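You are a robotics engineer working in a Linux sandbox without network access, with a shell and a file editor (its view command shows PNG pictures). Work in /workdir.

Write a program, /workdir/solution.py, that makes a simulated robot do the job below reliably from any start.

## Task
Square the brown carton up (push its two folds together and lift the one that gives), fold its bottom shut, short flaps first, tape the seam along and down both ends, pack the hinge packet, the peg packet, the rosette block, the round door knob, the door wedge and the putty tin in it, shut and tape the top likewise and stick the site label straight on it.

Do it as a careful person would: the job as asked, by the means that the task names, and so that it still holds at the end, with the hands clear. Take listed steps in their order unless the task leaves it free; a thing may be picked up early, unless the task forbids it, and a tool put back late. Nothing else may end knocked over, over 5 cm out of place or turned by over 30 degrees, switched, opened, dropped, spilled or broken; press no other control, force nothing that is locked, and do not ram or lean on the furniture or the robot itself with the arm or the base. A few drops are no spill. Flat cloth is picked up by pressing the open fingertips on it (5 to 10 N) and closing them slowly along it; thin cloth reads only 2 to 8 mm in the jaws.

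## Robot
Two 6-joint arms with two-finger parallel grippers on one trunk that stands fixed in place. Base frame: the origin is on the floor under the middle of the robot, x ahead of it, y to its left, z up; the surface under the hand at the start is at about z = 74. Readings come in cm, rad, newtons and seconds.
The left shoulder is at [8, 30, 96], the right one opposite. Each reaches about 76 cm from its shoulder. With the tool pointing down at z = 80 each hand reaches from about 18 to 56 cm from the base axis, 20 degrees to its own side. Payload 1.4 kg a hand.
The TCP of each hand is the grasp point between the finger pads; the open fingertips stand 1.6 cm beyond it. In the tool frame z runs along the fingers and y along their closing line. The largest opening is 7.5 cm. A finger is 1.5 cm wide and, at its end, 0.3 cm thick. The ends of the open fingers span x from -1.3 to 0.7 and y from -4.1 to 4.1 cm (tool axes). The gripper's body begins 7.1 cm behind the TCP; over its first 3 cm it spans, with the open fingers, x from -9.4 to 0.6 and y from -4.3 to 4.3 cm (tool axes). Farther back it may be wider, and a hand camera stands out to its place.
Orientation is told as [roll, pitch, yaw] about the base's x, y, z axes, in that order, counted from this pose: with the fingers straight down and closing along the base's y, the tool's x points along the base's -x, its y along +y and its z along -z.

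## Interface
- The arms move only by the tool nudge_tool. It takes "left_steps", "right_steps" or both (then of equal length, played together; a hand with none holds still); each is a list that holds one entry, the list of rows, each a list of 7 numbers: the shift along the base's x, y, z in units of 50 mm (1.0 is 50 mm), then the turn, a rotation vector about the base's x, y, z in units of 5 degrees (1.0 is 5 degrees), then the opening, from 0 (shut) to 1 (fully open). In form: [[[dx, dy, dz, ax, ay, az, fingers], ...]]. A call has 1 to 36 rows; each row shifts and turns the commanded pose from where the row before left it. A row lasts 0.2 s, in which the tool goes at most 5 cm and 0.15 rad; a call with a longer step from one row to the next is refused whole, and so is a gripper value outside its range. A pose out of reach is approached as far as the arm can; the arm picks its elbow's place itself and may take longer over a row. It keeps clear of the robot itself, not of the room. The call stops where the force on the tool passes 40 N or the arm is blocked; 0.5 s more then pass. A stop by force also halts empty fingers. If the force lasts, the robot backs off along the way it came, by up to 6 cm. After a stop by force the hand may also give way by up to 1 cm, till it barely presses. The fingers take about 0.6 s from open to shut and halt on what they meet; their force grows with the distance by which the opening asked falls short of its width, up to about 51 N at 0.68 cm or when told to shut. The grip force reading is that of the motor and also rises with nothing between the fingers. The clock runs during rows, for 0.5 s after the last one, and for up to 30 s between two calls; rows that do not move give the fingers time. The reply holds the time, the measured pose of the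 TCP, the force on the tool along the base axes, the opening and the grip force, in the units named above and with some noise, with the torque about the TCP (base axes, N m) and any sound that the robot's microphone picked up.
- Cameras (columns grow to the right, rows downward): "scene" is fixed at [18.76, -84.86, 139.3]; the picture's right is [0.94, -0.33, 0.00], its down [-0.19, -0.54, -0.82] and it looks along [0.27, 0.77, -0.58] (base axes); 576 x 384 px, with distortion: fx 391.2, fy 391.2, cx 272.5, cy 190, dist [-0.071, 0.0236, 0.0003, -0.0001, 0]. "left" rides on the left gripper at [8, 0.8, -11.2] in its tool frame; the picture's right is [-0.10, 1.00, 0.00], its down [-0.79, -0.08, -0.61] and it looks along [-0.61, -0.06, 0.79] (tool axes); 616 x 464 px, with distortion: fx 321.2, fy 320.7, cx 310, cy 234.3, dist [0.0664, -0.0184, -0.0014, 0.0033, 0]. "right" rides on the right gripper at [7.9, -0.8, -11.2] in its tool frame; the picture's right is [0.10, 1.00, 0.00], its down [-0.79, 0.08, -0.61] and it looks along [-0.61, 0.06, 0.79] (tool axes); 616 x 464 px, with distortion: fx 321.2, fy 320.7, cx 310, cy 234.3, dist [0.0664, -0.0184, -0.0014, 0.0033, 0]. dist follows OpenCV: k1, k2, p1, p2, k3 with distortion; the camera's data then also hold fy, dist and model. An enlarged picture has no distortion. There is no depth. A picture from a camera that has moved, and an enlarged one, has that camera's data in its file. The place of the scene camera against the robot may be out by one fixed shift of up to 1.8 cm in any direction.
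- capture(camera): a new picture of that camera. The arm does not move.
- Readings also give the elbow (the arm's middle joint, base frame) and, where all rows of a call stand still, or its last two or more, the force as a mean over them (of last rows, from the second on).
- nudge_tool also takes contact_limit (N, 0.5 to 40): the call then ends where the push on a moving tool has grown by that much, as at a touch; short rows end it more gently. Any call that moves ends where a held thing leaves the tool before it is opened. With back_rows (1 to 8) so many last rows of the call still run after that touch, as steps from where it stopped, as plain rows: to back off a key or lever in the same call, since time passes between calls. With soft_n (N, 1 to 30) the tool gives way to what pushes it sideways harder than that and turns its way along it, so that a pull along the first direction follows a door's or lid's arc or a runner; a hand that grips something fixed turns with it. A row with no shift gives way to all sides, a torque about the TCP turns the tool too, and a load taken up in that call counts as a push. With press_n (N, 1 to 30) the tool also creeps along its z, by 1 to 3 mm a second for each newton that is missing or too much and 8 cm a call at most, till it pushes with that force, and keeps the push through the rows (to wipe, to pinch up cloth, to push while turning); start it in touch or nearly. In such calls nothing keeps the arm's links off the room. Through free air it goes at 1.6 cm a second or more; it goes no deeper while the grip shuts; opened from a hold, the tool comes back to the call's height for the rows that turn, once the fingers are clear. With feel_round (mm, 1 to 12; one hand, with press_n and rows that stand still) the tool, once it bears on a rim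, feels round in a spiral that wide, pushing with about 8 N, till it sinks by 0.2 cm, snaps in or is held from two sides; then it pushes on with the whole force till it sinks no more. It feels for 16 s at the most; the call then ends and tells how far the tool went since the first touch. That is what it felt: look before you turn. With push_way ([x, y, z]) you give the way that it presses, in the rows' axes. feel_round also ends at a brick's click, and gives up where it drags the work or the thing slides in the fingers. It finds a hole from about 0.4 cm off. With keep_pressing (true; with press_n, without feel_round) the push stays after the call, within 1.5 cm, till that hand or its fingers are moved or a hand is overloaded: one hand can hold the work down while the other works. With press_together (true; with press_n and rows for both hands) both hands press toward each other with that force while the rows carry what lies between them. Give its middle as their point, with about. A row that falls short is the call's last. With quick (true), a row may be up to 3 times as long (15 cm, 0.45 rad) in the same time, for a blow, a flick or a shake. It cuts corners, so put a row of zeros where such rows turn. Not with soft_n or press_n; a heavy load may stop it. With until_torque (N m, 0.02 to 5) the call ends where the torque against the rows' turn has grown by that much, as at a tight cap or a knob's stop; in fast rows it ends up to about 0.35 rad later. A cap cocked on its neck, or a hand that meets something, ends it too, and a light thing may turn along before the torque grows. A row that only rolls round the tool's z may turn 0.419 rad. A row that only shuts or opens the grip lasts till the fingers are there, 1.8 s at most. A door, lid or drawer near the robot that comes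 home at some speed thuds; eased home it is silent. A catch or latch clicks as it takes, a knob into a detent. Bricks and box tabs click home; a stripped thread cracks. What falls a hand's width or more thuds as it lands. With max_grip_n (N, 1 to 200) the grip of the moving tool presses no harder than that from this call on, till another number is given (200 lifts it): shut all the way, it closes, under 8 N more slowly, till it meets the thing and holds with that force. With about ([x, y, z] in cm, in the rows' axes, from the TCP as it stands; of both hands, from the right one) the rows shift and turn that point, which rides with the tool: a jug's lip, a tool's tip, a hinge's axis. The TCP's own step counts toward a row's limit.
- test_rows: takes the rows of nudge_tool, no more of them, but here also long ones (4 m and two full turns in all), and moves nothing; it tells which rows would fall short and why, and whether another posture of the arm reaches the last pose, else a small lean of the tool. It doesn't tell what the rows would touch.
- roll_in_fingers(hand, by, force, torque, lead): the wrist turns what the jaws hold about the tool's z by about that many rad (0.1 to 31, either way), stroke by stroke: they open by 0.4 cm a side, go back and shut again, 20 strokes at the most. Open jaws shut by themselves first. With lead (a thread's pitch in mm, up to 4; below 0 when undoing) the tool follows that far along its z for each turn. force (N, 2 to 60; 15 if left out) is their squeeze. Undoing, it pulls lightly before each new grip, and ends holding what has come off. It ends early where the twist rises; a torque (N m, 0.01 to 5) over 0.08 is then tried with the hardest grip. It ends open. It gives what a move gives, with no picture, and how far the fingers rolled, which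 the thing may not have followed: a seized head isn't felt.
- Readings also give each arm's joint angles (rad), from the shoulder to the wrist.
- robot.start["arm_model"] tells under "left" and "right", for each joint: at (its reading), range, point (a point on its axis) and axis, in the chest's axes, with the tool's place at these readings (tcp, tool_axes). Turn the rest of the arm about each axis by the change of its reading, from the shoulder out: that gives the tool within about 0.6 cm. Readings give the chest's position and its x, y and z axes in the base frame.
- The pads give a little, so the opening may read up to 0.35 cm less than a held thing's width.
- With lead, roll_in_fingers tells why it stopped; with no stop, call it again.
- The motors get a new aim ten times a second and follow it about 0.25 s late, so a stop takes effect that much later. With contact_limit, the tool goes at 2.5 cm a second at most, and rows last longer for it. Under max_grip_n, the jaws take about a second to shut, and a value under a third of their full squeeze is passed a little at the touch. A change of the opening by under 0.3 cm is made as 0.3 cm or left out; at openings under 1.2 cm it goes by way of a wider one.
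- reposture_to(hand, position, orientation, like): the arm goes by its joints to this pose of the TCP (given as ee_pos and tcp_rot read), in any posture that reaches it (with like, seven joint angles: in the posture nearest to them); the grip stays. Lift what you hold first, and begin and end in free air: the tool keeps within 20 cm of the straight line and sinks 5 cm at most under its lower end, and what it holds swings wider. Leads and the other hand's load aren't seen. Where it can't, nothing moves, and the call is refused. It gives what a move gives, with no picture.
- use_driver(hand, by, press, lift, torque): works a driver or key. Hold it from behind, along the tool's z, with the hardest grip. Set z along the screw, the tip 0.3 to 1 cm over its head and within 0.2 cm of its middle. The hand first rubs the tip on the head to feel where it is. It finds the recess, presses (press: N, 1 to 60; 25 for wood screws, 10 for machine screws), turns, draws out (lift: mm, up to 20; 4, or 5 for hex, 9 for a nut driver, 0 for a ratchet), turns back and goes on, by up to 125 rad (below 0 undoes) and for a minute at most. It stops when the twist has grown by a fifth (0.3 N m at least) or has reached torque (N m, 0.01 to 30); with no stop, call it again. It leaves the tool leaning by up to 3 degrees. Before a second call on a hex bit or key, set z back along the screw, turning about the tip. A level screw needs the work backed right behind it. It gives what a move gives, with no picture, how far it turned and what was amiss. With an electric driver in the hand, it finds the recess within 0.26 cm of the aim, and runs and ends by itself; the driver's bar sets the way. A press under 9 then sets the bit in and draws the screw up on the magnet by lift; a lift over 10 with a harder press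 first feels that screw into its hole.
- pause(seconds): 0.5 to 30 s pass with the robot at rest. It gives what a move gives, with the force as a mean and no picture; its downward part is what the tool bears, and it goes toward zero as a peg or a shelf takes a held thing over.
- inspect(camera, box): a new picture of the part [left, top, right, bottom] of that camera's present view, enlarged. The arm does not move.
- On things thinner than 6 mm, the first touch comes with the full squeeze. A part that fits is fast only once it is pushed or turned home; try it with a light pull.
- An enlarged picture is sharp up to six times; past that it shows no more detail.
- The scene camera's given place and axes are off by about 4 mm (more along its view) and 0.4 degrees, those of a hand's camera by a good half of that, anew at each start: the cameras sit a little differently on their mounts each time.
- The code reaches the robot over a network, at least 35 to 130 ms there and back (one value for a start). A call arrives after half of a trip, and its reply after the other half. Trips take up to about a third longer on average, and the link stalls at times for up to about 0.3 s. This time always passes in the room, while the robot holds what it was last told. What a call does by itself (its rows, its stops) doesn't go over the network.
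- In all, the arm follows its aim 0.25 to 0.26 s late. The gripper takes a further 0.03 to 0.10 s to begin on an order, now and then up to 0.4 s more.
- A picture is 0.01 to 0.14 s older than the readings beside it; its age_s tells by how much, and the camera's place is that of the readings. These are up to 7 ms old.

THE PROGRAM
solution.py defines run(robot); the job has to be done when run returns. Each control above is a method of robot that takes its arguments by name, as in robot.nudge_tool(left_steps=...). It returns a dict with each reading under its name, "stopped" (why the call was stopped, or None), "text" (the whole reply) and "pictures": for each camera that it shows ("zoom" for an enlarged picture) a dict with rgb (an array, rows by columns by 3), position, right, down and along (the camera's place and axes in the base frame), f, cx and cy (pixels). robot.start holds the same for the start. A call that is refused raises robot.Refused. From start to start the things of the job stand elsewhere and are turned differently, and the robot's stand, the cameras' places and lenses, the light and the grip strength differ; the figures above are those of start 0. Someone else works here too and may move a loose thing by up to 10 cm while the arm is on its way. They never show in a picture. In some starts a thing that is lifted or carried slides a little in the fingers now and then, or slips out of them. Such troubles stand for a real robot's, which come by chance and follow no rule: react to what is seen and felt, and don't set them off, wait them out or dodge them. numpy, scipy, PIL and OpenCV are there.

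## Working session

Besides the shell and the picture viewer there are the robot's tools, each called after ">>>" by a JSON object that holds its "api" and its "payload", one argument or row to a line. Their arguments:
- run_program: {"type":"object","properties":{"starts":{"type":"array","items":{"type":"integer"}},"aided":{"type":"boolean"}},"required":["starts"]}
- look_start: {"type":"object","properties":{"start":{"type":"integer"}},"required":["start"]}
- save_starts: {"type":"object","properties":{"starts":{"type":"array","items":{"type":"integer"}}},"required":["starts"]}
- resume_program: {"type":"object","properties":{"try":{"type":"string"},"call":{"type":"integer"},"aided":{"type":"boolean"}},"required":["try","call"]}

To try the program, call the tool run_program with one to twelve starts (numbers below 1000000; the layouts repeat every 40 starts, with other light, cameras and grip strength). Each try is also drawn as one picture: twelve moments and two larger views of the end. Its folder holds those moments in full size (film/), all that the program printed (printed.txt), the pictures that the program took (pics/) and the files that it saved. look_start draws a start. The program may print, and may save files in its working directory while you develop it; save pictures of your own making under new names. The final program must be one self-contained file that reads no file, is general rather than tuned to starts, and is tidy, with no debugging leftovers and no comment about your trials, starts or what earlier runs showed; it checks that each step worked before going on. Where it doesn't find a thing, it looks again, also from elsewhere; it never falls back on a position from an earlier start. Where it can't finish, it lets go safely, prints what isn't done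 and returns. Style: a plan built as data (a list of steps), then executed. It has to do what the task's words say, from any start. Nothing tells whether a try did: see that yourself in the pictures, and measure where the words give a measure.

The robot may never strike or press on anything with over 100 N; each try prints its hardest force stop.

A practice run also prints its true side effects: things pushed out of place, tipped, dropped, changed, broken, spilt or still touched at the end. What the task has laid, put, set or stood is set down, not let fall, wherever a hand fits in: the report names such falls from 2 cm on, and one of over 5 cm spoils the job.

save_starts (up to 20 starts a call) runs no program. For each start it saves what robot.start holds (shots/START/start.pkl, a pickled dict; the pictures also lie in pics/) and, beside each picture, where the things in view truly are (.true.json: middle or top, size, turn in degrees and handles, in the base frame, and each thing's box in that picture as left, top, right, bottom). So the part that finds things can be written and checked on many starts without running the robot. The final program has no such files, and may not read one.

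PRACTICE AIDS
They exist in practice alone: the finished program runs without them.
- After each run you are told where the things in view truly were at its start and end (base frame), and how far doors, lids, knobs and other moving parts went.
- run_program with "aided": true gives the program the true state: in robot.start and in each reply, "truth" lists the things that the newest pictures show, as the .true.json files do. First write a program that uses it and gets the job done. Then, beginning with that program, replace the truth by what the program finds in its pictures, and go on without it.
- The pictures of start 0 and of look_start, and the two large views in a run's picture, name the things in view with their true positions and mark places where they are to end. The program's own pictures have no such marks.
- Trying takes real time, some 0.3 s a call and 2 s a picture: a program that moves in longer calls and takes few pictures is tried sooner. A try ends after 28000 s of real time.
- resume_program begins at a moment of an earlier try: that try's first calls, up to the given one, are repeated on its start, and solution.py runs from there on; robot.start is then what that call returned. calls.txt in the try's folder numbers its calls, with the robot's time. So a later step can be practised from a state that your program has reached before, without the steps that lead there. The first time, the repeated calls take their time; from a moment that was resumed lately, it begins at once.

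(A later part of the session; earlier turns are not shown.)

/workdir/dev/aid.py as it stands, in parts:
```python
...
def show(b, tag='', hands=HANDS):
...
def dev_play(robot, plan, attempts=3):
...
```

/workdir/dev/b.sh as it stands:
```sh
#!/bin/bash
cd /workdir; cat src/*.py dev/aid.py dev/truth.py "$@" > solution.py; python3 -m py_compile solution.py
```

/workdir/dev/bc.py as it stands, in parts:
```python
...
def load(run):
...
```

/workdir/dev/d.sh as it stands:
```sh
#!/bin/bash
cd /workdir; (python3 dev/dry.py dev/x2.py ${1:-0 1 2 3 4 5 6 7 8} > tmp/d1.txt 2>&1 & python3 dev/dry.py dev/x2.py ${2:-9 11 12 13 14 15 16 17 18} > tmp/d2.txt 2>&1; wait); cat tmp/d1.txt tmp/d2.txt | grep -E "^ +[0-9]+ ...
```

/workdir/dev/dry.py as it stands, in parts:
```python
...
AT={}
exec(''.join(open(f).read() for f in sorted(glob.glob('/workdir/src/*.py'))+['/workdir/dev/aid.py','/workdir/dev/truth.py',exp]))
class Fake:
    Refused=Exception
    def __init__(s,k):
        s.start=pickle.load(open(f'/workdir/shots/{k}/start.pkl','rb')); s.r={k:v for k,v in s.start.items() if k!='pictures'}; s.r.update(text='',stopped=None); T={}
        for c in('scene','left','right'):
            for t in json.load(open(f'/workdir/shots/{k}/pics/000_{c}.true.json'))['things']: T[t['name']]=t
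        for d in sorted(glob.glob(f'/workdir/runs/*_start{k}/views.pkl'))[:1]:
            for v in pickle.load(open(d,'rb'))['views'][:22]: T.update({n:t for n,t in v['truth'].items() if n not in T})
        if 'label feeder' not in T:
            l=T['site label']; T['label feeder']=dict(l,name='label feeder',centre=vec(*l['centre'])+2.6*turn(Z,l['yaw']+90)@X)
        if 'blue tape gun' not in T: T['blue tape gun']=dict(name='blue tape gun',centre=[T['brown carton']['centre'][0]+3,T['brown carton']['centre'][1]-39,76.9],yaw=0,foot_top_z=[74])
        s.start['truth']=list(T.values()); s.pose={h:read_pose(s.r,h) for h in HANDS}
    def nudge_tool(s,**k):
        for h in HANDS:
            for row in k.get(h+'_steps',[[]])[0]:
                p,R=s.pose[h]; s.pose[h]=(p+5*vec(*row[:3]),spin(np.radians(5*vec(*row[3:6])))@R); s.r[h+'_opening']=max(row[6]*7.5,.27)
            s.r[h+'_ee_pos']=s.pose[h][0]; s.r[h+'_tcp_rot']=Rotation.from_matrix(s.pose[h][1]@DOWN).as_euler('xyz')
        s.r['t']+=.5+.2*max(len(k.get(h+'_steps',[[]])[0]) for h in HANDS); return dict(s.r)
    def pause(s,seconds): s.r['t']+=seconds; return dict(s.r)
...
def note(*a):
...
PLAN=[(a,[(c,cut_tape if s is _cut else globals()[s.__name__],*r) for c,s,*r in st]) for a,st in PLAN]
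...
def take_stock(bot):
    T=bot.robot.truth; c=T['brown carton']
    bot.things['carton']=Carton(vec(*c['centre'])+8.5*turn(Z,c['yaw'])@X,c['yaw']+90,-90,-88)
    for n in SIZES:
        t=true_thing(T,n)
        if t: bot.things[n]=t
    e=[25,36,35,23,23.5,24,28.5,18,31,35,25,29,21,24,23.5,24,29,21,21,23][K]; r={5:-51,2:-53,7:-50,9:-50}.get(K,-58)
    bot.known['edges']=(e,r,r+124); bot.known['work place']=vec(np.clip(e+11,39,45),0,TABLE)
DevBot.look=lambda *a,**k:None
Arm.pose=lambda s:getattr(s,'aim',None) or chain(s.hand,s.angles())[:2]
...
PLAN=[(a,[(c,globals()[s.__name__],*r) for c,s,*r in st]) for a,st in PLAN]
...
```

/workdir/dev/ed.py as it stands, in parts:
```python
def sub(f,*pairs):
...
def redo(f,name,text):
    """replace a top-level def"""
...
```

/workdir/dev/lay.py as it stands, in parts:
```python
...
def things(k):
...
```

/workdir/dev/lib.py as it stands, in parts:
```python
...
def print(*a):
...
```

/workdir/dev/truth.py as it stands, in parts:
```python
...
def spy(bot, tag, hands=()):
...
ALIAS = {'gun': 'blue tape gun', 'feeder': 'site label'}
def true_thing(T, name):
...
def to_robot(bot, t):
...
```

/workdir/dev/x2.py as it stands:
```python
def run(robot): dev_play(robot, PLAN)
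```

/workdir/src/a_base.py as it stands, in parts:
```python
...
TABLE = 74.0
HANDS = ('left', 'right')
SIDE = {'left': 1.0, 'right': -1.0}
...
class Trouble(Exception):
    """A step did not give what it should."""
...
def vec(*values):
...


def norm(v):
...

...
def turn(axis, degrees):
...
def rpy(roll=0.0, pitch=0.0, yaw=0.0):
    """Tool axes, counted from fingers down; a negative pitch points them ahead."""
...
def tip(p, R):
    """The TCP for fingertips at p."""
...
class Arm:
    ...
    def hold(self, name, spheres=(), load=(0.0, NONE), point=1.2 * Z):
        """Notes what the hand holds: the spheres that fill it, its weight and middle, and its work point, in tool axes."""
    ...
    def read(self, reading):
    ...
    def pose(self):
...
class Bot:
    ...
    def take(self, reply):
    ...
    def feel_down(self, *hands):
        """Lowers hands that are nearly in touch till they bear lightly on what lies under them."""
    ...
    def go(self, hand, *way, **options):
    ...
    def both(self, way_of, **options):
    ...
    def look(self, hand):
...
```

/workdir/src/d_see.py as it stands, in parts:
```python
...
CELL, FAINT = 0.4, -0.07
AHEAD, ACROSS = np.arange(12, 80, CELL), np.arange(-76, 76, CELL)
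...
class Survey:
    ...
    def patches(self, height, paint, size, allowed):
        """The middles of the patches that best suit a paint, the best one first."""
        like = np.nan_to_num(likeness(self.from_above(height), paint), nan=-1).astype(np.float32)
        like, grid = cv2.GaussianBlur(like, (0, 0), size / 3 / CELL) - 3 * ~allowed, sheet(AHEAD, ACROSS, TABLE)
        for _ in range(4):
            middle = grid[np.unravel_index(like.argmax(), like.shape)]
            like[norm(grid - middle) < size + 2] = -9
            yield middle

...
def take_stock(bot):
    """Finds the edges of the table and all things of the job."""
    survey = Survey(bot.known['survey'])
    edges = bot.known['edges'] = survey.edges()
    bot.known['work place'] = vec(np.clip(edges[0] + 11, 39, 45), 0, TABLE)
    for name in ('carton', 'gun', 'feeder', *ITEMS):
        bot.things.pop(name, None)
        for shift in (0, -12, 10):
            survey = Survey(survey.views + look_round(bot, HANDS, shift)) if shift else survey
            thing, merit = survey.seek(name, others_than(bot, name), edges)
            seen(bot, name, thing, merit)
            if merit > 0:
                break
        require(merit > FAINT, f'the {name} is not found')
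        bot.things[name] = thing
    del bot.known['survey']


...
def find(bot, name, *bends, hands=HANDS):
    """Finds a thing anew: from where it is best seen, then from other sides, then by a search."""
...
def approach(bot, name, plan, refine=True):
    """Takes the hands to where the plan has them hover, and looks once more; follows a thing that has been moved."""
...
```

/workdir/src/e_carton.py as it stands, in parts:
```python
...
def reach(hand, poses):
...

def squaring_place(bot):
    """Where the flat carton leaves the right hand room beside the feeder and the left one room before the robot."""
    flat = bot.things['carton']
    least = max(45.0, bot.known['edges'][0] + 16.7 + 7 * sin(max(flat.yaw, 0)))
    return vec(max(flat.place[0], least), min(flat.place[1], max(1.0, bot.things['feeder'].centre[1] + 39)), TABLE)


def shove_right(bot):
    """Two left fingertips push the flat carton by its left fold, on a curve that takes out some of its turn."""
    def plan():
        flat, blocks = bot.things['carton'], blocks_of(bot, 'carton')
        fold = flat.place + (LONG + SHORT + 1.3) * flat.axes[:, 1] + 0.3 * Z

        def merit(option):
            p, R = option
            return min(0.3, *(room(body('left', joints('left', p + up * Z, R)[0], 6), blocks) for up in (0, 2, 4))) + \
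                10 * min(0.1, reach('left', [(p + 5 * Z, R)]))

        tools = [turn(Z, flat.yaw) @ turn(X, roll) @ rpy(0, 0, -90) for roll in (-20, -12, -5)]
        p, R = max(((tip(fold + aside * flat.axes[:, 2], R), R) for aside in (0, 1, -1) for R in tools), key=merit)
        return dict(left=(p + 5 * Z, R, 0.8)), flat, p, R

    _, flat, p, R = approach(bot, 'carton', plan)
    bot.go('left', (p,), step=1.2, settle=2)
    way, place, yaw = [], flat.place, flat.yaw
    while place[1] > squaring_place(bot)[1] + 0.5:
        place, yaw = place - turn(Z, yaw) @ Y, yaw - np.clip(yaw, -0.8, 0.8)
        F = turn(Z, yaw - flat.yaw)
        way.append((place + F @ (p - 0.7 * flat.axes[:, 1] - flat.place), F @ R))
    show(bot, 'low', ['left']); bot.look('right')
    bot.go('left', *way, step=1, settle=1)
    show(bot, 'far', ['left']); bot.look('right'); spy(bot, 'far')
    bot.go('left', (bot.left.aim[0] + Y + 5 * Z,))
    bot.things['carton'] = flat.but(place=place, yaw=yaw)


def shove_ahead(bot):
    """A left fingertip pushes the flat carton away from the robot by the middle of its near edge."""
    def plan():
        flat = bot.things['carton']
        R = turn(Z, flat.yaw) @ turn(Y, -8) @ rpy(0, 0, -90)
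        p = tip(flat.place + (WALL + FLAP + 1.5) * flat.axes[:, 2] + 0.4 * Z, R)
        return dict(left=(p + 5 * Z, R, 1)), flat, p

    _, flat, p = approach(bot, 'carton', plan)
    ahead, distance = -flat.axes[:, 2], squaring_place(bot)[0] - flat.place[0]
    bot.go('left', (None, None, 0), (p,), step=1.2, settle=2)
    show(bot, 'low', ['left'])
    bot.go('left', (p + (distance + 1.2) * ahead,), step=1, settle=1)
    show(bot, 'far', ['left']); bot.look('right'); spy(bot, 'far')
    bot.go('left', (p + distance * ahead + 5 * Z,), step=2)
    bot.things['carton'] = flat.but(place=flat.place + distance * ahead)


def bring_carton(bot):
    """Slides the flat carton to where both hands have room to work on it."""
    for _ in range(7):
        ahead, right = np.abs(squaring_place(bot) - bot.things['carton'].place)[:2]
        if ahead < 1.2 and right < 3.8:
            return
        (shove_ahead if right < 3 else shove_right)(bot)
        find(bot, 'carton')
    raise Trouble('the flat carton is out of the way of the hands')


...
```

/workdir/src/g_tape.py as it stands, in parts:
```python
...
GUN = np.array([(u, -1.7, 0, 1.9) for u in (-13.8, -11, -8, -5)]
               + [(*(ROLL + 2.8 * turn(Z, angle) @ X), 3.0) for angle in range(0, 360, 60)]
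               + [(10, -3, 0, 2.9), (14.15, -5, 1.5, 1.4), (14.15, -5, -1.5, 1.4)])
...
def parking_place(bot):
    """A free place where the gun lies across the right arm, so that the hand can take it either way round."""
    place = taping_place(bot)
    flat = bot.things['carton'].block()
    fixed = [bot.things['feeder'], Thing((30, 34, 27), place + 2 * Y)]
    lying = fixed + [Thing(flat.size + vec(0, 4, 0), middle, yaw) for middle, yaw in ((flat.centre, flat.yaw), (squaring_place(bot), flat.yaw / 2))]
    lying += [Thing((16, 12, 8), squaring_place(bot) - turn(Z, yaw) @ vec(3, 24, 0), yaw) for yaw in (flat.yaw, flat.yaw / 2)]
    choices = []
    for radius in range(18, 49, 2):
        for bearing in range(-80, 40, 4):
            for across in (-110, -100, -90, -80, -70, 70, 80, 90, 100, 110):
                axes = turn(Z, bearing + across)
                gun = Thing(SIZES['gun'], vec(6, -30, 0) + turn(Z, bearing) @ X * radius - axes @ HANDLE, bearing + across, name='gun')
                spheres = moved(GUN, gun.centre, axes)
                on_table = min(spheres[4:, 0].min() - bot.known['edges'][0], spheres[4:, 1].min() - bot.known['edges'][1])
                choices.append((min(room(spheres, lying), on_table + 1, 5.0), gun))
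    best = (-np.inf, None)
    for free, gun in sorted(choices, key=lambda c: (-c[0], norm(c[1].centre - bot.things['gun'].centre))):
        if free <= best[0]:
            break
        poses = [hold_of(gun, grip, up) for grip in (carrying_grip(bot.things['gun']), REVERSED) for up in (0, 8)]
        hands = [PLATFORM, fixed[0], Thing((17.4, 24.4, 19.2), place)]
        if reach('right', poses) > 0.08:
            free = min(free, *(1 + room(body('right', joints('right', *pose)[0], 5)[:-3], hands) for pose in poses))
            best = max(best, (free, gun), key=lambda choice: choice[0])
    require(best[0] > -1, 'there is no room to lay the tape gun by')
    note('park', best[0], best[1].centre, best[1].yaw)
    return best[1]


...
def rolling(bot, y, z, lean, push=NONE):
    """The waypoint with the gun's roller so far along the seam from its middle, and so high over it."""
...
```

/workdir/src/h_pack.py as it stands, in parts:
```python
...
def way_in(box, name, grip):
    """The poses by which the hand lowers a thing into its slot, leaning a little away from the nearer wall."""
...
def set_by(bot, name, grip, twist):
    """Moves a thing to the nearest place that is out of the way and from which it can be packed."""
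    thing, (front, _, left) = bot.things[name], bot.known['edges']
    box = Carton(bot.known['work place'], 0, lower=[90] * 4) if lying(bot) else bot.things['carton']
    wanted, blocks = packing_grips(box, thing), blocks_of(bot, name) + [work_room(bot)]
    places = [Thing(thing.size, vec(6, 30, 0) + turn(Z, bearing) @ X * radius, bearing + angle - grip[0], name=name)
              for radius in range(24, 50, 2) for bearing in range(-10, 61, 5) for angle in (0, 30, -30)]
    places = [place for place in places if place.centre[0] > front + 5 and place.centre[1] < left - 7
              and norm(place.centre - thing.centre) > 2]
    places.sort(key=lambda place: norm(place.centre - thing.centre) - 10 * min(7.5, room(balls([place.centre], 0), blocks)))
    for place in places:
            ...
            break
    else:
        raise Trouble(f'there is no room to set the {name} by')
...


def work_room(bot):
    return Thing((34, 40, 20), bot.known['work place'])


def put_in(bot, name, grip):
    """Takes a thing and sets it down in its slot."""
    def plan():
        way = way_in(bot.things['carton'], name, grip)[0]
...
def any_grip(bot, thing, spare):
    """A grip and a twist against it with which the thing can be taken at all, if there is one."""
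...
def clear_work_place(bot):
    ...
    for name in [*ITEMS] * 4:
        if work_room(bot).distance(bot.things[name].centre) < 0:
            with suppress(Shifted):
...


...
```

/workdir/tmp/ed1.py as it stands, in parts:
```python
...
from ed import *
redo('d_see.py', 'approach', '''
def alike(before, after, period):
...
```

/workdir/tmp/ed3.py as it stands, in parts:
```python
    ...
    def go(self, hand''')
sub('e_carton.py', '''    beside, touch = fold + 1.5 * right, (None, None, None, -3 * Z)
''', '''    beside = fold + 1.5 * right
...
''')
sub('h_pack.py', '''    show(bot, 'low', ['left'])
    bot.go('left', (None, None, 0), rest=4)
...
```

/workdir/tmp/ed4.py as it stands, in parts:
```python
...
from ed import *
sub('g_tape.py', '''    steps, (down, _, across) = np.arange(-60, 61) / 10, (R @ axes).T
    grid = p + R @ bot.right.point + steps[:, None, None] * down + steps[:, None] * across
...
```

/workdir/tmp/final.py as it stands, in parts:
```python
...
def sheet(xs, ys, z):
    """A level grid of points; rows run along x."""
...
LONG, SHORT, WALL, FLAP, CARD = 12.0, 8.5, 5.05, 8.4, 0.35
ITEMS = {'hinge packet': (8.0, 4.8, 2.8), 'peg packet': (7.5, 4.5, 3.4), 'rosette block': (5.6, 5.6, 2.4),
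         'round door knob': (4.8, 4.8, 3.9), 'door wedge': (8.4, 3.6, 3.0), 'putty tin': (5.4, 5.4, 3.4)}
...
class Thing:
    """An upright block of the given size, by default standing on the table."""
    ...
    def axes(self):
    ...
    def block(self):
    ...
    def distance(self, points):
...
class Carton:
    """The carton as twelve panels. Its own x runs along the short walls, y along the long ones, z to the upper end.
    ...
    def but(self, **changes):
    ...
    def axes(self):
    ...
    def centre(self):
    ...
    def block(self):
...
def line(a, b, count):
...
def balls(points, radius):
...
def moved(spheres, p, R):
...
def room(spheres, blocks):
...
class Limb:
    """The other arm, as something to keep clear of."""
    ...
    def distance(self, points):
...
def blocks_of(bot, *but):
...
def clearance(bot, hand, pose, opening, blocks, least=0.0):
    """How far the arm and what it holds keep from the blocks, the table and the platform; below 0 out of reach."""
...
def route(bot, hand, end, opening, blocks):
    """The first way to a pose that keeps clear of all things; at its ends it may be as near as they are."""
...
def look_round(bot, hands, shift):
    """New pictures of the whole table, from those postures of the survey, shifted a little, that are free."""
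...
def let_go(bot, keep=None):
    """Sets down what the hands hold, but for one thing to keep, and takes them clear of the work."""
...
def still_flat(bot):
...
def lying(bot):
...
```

View /workdir/tmp/m.png

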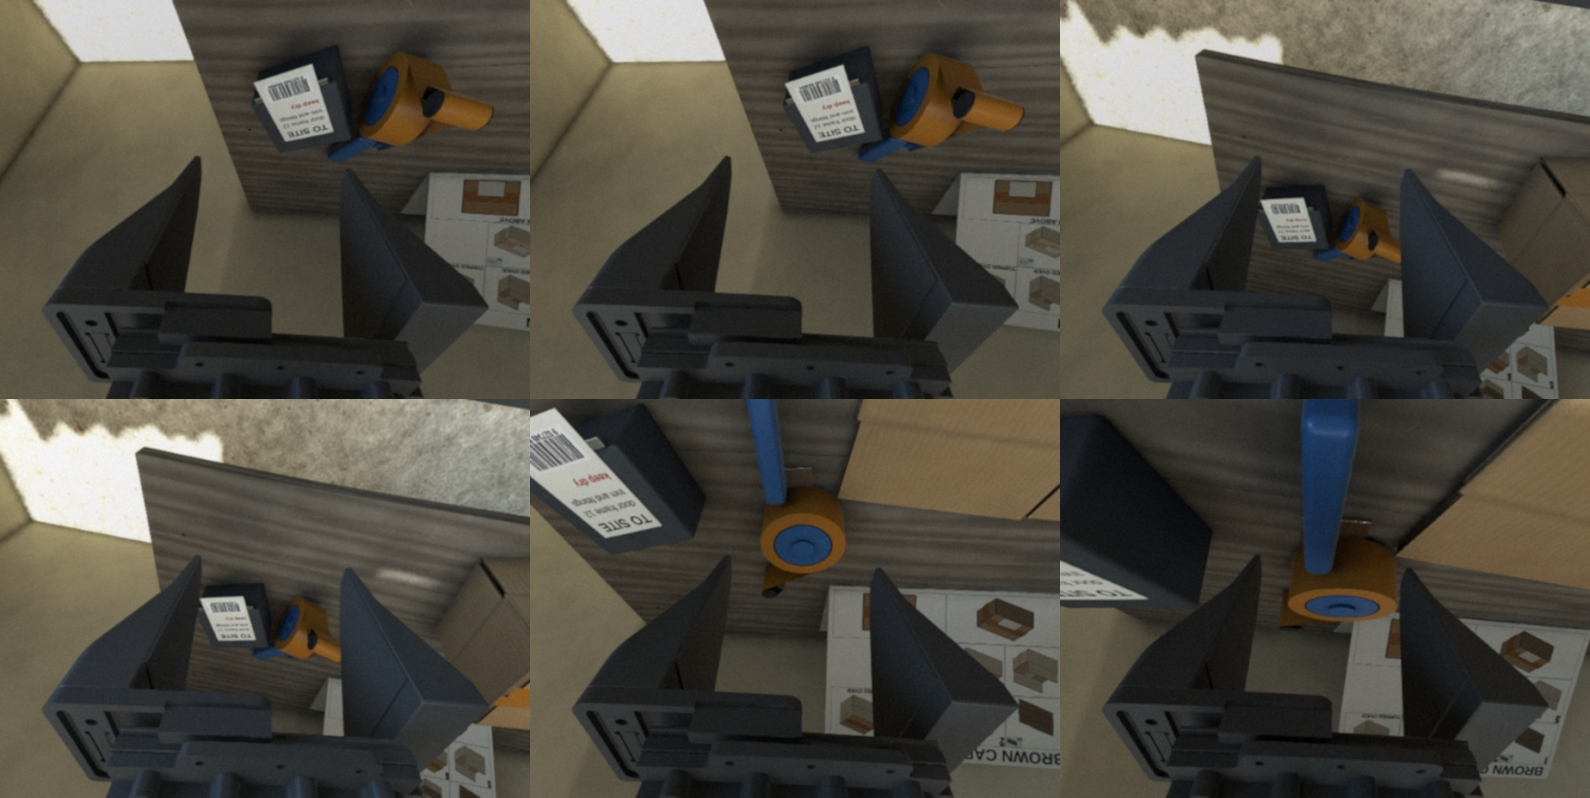

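```bash
cd /workdir; rm -rf src_old3; cp -r src src_old3; cat dev/ed.py; cat > tmp/e1.py <<'E'
import sys; sys.path.insert(0,'/workdir/dev')
from ed import *
sub('d_see.py',
'''        """The middles of the patches that best suit a paint, the best one first."""''',
'''        """The middles of the patches that suit a paint better than their surroundings do, the best one first."""''',
'''        like, grid = cv2.GaussianBlur(like, (0, 0), size / 3 / CELL) - 3 * ~allowed, sheet(AHEAD, ACROSS, TABLE)
''','''        inner, outer = (cv2.GaussianBlur(like, (0, 0), width / CELL) for width in (size / 3, size))
        like, grid = inner - 0.8 * outer - 3 * ~allowed, sheet(AHEAD, ACROSS, TABLE)
''',
'for shift in (0, -12, 10):','for shift in (0, -10, -22):',
'''    del bot.known['survey']
''','''    bot.known['squaring place'] = squaring_place(bot)
    del bot.known['survey']
''')
redo('e_carton.py','squaring_place','''def squaring_place(bot):
    """Where the flat carton leaves the right hand room beside the feeder and the left one room before the robot."""
    least = bot.things['feeder'].centre[1] + 39
    y = np.clip(bot.things['carton'].place[1] - 4, max(-7, least), max(1, least))
    return vec(max(45.5, bot.known['edges'][0] + 17), y, TABLE)


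def track_of(bot):
    """The flat carton on its way to lying straight at the squaring place."""
    flat = bot.things['carton']
    shift = bot.known['squaring place'] - flat.place
    return [flat.but(place=flat.place + shift * share, yaw=flat.yaw * (1 - share)) for share in line(0, 1, 7)]
''')
redo('e_carton.py','shove_right','''def at_fold(hand, flat, touch, away=0.0, up=0.0):
    """The pose of shut fingertips at a fold of the flat carton, for a touch (how far along the fold, lean, roll)."""
    along, lean, roll = touch
    R = rpy(SIDE[hand] * roll, -lean, flat.yaw)
    return tip(flat.place + flat.axes @ vec(0.7 + up, SIDE[hand] * (LONG + SHORT + 0.5 + away), along), R), R
''')
redo('e_carton.py','shove_ahead','''def slide_flat(bot):
    """Nips the flat carton lightly by its two folds and slides it to the squaring place."""
    def plan():
        track, blocks = track_of(bot), blocks_of(bot, 'carton')

        @cache
        def merit(hand, touch):
            poses = [at_fold(hand, track[0], touch, 1, up) for up in (0, 2, 5)] + [at_fold(hand, flat, touch) for flat in track[3::3]]
            free = min(clearance(bot, hand, pose, 0, blocks, -1) for pose in poses)
            on_table = min(p[0] for p, _ in poses) - bot.known['edges'][0] - 2
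            return min(free, on_table, 1.0) + 10 * min(0.15, reach(hand, poses)) - abs(touch[0]) / 50 - touch[1] / 200 - abs(touch[2]) / 200

        choices = [{h: max(((along, lean, roll) for lean in (15, 25, 35, 45) for roll in (0, 12, -12)), key=lambda t: merit(h, t))
                    for h in HANDS} for along in range(-9, 10, 3)]
        touch = max(choices, key=lambda choice: sum(merit(*pair) for pair in choice.items()))
        note('touch', touch, [merit(*pair) for pair in touch.items()])
        return {h: (*at_fold(h, track[0], touch[h], 1, 5), 1) for h in HANDS}, track, touch

    _, track, touch = approach(bot, 'carton', plan)
    bot.both(lambda h: [(None, None, 0), at_fold(h, track[0], touch[h], 1, 1)], step=1.2, settle=2)
    bot.both(lambda h: [at_fold(h, track[0], touch[h], 1)], step=0.4)
    bot.feel_down(*HANDS)
    low = {h: np.clip(bot.arm[h].pose()[0][2] - at_fold(h, track[0], touch[h])[0][2], -1.3, 0.8) + 0.25 for h in HANDS}
    note('low', low); show(bot, 'low')

    def stage(hand, flat, push=0.0, away=0.0, up=0.0):
        return *at_fold(hand, flat, touch[hand], away, low[hand] + up), 0, -push * SIDE[hand] * flat.axes[:, 1]

    bot.both(lambda h: [stage(h, track[0], away=1), stage(h, track[0]), stage(h, track[0], 3)], step=0.5)
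    spy(bot, 'nip', HANDS)
    bot.both(lambda h: [stage(h, flat, 3) for flat in track[1:]], step=0.8, rest=1)
    spy(bot, 'slid', HANDS)
    bot.both(lambda h: [stage(h, track[-1]), stage(h, track[-1], away=0.6, up=1), stage(h, track[-1], away=0.6, up=5)], step=1.5)
    bot.things['carton'] = track[-1]
    find(bot, 'carton')
''')
redo('e_carton.py','bring_carton','''def bring_carton(bot):
    """Brings the flat carton to lie straight where both hands have room to work on it."""
    for _ in range(5):
        flat = bot.things['carton']
        if abs(flat.yaw) < 7 and norm(flat.place - bot.known['squaring place']) < 2:
            return
        slide_flat(bot)
    raise Trouble('the flat carton is out of the way of the hands')
''')
sub('g_tape.py','''    flat = bot.things['carton'].block()
''','',
'''    lying = fixed + [Thing(flat.size + vec(0, 4, 0), middle, yaw) for middle, yaw in ((flat.centre, flat.yaw), (squaring_place(bot), flat.yaw / 2))]
    lying += [Thing((16, 12, 8), squaring_place(bot) - turn(Z, yaw) @ vec(3, 24, 0), yaw) for yaw in (flat.yaw, flat.yaw / 2)]
''','''    lying = fixed + [Thing((27, 45, 2), flat.place, flat.yaw) for flat in track_of(bot)[::3]]
    lying.append(Thing((16, 12, 8), bot.known['squaring place'] - vec(3, 24, 0)))
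''')
sub('h_pack.py','blocks_of(bot, name) + [work_room(bot)]','blocks_of(bot, name) + work_room(bot)',
'if work_room(bot).distance(bot.things[name].centre) < 0:','if room(balls([bot.things[name].centre], 0), work_room(bot)) < 0:')
redo('h_pack.py','work_room','''def work_room(bot):
    """The blocks in which the middle of a thing would be in the way of the work on the carton."""
    blocks = [Thing((34, 40, 20), bot.known['work place'])]
    if still_flat(bot):
        blocks += [Thing((30, 44, 20), flat.place, flat.yaw) for flat in track_of(bot)] + [Thing((30, 51, 20), bot.known['squaring place'])]
    return blocks
''')
E
python3 tmp/e1.py
cat > tmp/e2.py <<'E'
import re
s=open('/workdir/dev/dry.py').read()
a=s.index("        for c in('scene'"); b=s.index("        if 'label feeder' not in T")
s=s[:a]+"        T=dict(lay(K)[0])\n"+s[b:]
s=s.replace("open(f'/workdir/shots/{k}/start.pkl'","open(f'/workdir/shots/{k%100}/start.pkl'")
s=s.replace("class Fake:",'''LAY=pickle.load(open('/workdir/tmp/layouts.pkl','rb'))
def lay(k):
    """k>=100: layout k%100 with the carton turned and shifted at random, items kept off it"""
    T,e=LAY[k%100]
    if k<100: return T,e
    r=np.random.default_rng(k); T={n:dict(t) for n,t in T.items()}; c=T['brown carton']; m0=vec(*c['centre'])+8.5*turn(Z,c['yaw'])@X
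    for _ in range(999):
        yaw=r.uniform(-40,40); m=m0+vec(*r.uniform(-5,5,2),0); flat=Thing((27,41,5),m,yaw)
        if not(e[0]+14<m[0]<56) or -10>m[1] or m[1]<T['site label']['centre'][1]+43: continue
        g=T.get('blue tape gun')
        if g and room(moved(GUN,vec(*g['centre']),turn(Z,g['yaw'])),[flat])<0.3: continue
        c['yaw']=yaw-90; c['centre']=m-8.5*turn(Z,yaw-90)@X; break
    for n in ITEMS:
        for _ in range(999):
            p=vec(*T[n]['centre'])
            if flat.distance(p)>max(ITEMS[n])/2+1 and all(norm(p-vec(*T[o]['centre']))>8 for o in ITEMS if o!=n) and p[0]>e[0]+4 and p[0]<73 and p[1]<e[2]-5: break
            T[n]['centre']=vec(r.uniform(25,70),r.uniform(m[1],m[1]+50),p[2]); T[n]['yaw']=r.uniform(-180,180)
    return T,e
class Fake:''')
a=s.index("    e=[25,36"); b=s.index("DevBot.look")
s=s[:a]+"    e=lay(K)[1]; bot.known['edges']=tuple(e); bot.known['work place']=vec(np.clip(e[0]+11,39,45),0,TABLE); bot.known['squaring place']=squaring_place(bot)\n"+s[b:]
open('/workdir/dev/dry.py','w').write(s)
E
python3 tmp/e2.py; cat > dev/x6.py <<'E'
def run(robot): dev_play(robot, PLAN[:5])
E
sed -i 's#dev/dry.py dev/x2.py#dev/dry.py ${X:-dev/x2.py}#g' dev/d.sh
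time X=dev/x6.py N=60 timeout 550 dev/d.sh "0 1 2 3 4 5 6 7 8 9 10 11 12 13" "14 15 16 17 18 19 20 21 22 23 24 25 26 27"
```

```text
def sub(f,*pairs):
    f='/workdir/'+f if '/' in f else '/workdir/src/'+f; s=open(f).read()
    for a,b in zip(pairs[::2],pairs[1::2]):
        assert s.count(a)==1,(f,a,s.count(a)); s=s.replace(a,b)
    open(f,'w').write(s)
def redo(f,name,text):
    """replace a top-level def"""
    import re
    f='/workdir/'+f if '/' in f else '/workdir/src/'+f; s=open(f).read(); m=re.search(r'^(def|class) '+name+r'\b.*?(?=^\S|\Z)',s,re.S|re.M); assert m,name
    tail=s[m.end():]; open(f,'w').write(s[:m.start()]+text.strip('\n')+('\n\n\n' if tail else '\n')+tail)
real	1m1.180s
user	1m58.682s
sys	0m0.140s
```

```bash
cd /workdir; tail -5 tmp/d1.txt tmp/d2.txt; tail -5 tmp/dry/log.txt; X=dev/x6.py N=60 timeout 550 dev/d.sh "$(seq 100 127) $(seq 300 313)" "$(seq 200 227) $(seq 314 327)"
```

```text
  315 park_gun: feeder 0.2 r [ 40. -28.  79.] Ltake_gun:19tail: option used in invalid context -- 5
```

```bash
cd /workdir; for f in tmp/d1.txt tmp/d2.txt tmp/dry/log.txt; do tail -n 12 $f | cut -c1-200; done; grep -c "== " tmp/dry/log.txt
```

```text
t 126
  315 park_gun: feeder 0.2 r [ 40. -28.  79.] Ltake_gun:19
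t 129
0
```

```bash
cd /workdir; cat > dev/x7.py <<'E'
_pp=parking_place
def parking_place(bot):
    g=_pp(bot); print('  ',K,'park',g.centre[:2].round(),round(g.yaw),'sq',bot.known['squaring place'][:2].round(1)); return g
_sb=set_by
def set_by(bot,name,*a): print('  ',K,'setby',name); _sb(bot,name,*a)
def note(*a):
    if a[0]=='touch': print('  ',K,'touch',list(a[1].values()),np.round(a[2],1))
def run(robot): dev_play(robot, PLAN[:5])
E
timeout 500 python3 dev/dry.py dev/x7.py 1 3 5 8 12 14 15 17 21 23 25 27 117 127 223 2>&1 | awk '{k=$1; $1=""; a[k]=a[k] $0 " |"} END{for(k in a) print k, a[k]}' | sort -n | cut -c1-220
```

```text
t  133 |
1  park [ 35. -60.] 24 sq [50. -4.9] |
3  park [ 50. -53.] 34 sq [45.5 -1.5] |
5  park [ 29. -48.] 38 sq [45.5 7.5] |
8  park [ 30. -41.] -82 sq [45.5 -5.2] |
12  park [ 29. -61.] 16 sq [45.5 -4.9] |
14  park [ 48. -56.] 30 sq [45.5 -3.4] | setby hinge packet |
15  park [ 26. -50.] 20 sq [45.5 1. ] |
17  park [ 46. -59.] 26 sq [45.5 -2.5] |
21  park [ 22. -66.] 24 sq [45.5 -7. ] |
23  park [ 31. -47.] 22 sq [45.5 4.8] | setby door wedge |
25  park [ 32. -68.] 16 sq [46. -7.] |
27  park [ 27. -57.] 16 sq [45.5 0.7] |
117  park [ 46. -59.] 26 sq [45.5 -5.7] |
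127  park [ 27. -57.] 16 sq [45.5 1. ] |
223  park [ 31. -47.] 22 sq [45.5 4.8] |
```

```bash
cd /workdir; cat > dev/x8.py <<'E'
def told(bot, name):
    P = bot.robot; P.capture(camera='scene'); t = P.truth.get(ALIAS.get(name, name))
    note('DROP', name, '' if t['name'] in P.fresh else 'STALE', {k: v for k, v in t.items() if k not in ('name', 'size')})
def drop(bot, hand, way, share):
    n = max(1, int(len(way) * share)); name = bot.arm[hand].holds; bot.arm[hand].hold(None)
    bot.go(hand, *way[:n], *[(p, R, 1) for p, R, _ in way[n:n + 3]], (None, None, 1), step=4.5, turn_step=0.14, rest=5)
    note('dropped', name, share, way[n - 1][0]); return name
def drop_gun(bot):
    chance = np.random.default_rng(int(bot.robot.t * 1000))
    way = route(bot, 'right', rolling(bot, -16, 4, 8)[:2], 0, blocks_of(bot) + [Limb(bot.left)])
    drop(bot, 'right', way, chance.uniform(0.3, 1))
    bot.things['gun'] = Thing((24, 24, 15), bot.right.aim[0], name='gun'); bot.lost['gun'] = bot.right.aim[0]
    let_go(bot); bot.things['carton'] = bot.things['carton'].but(upper=(90, 90, 48, 48)); bot.lost.clear()
    look_round(bot, HANDS, 0); told(bot, 'gun')
def drop_items(bot):
    chance = np.random.default_rng(int(bot.robot.t * 1000)); box = Carton(bot.known['work place'], 0, lower=[90] * 4)
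    for name in ITEMS:
        with suppress(Trouble):
            grip = any_grip(bot, bot.things[name], 0.5)
            if not grip: continue
            take(bot, name, *grip); p, R = bot.left.aim
            end = way_in(box, name, grip[0])[0][0]; end = end[0] + 14 * Y + 3 * Z, end[1]
            drop(bot, 'left', route(bot, 'left', end, 0, blocks_of(bot)), chance.uniform(0.2, 1))
            bot.look('left'); told(bot, name)
            t = to_robot(bot, true_thing(bot.robot.truth, name)); bot.things[name] = Thing((9, 9, 6), t.centre, name=name)
    look_round(bot, ['left'], 0)
    for name in ITEMS: told(bot, name)
def run(robot): dev_play(robot, PLAN[:5] + [(PLAN[5][0], PLAN[5][1][:5]), ('drop', [(always, drop_gun)]), ('drop', [(always, drop_items)])], 2)
E
dev/b.sh dev/x8.py
```

```text
(no output)
```

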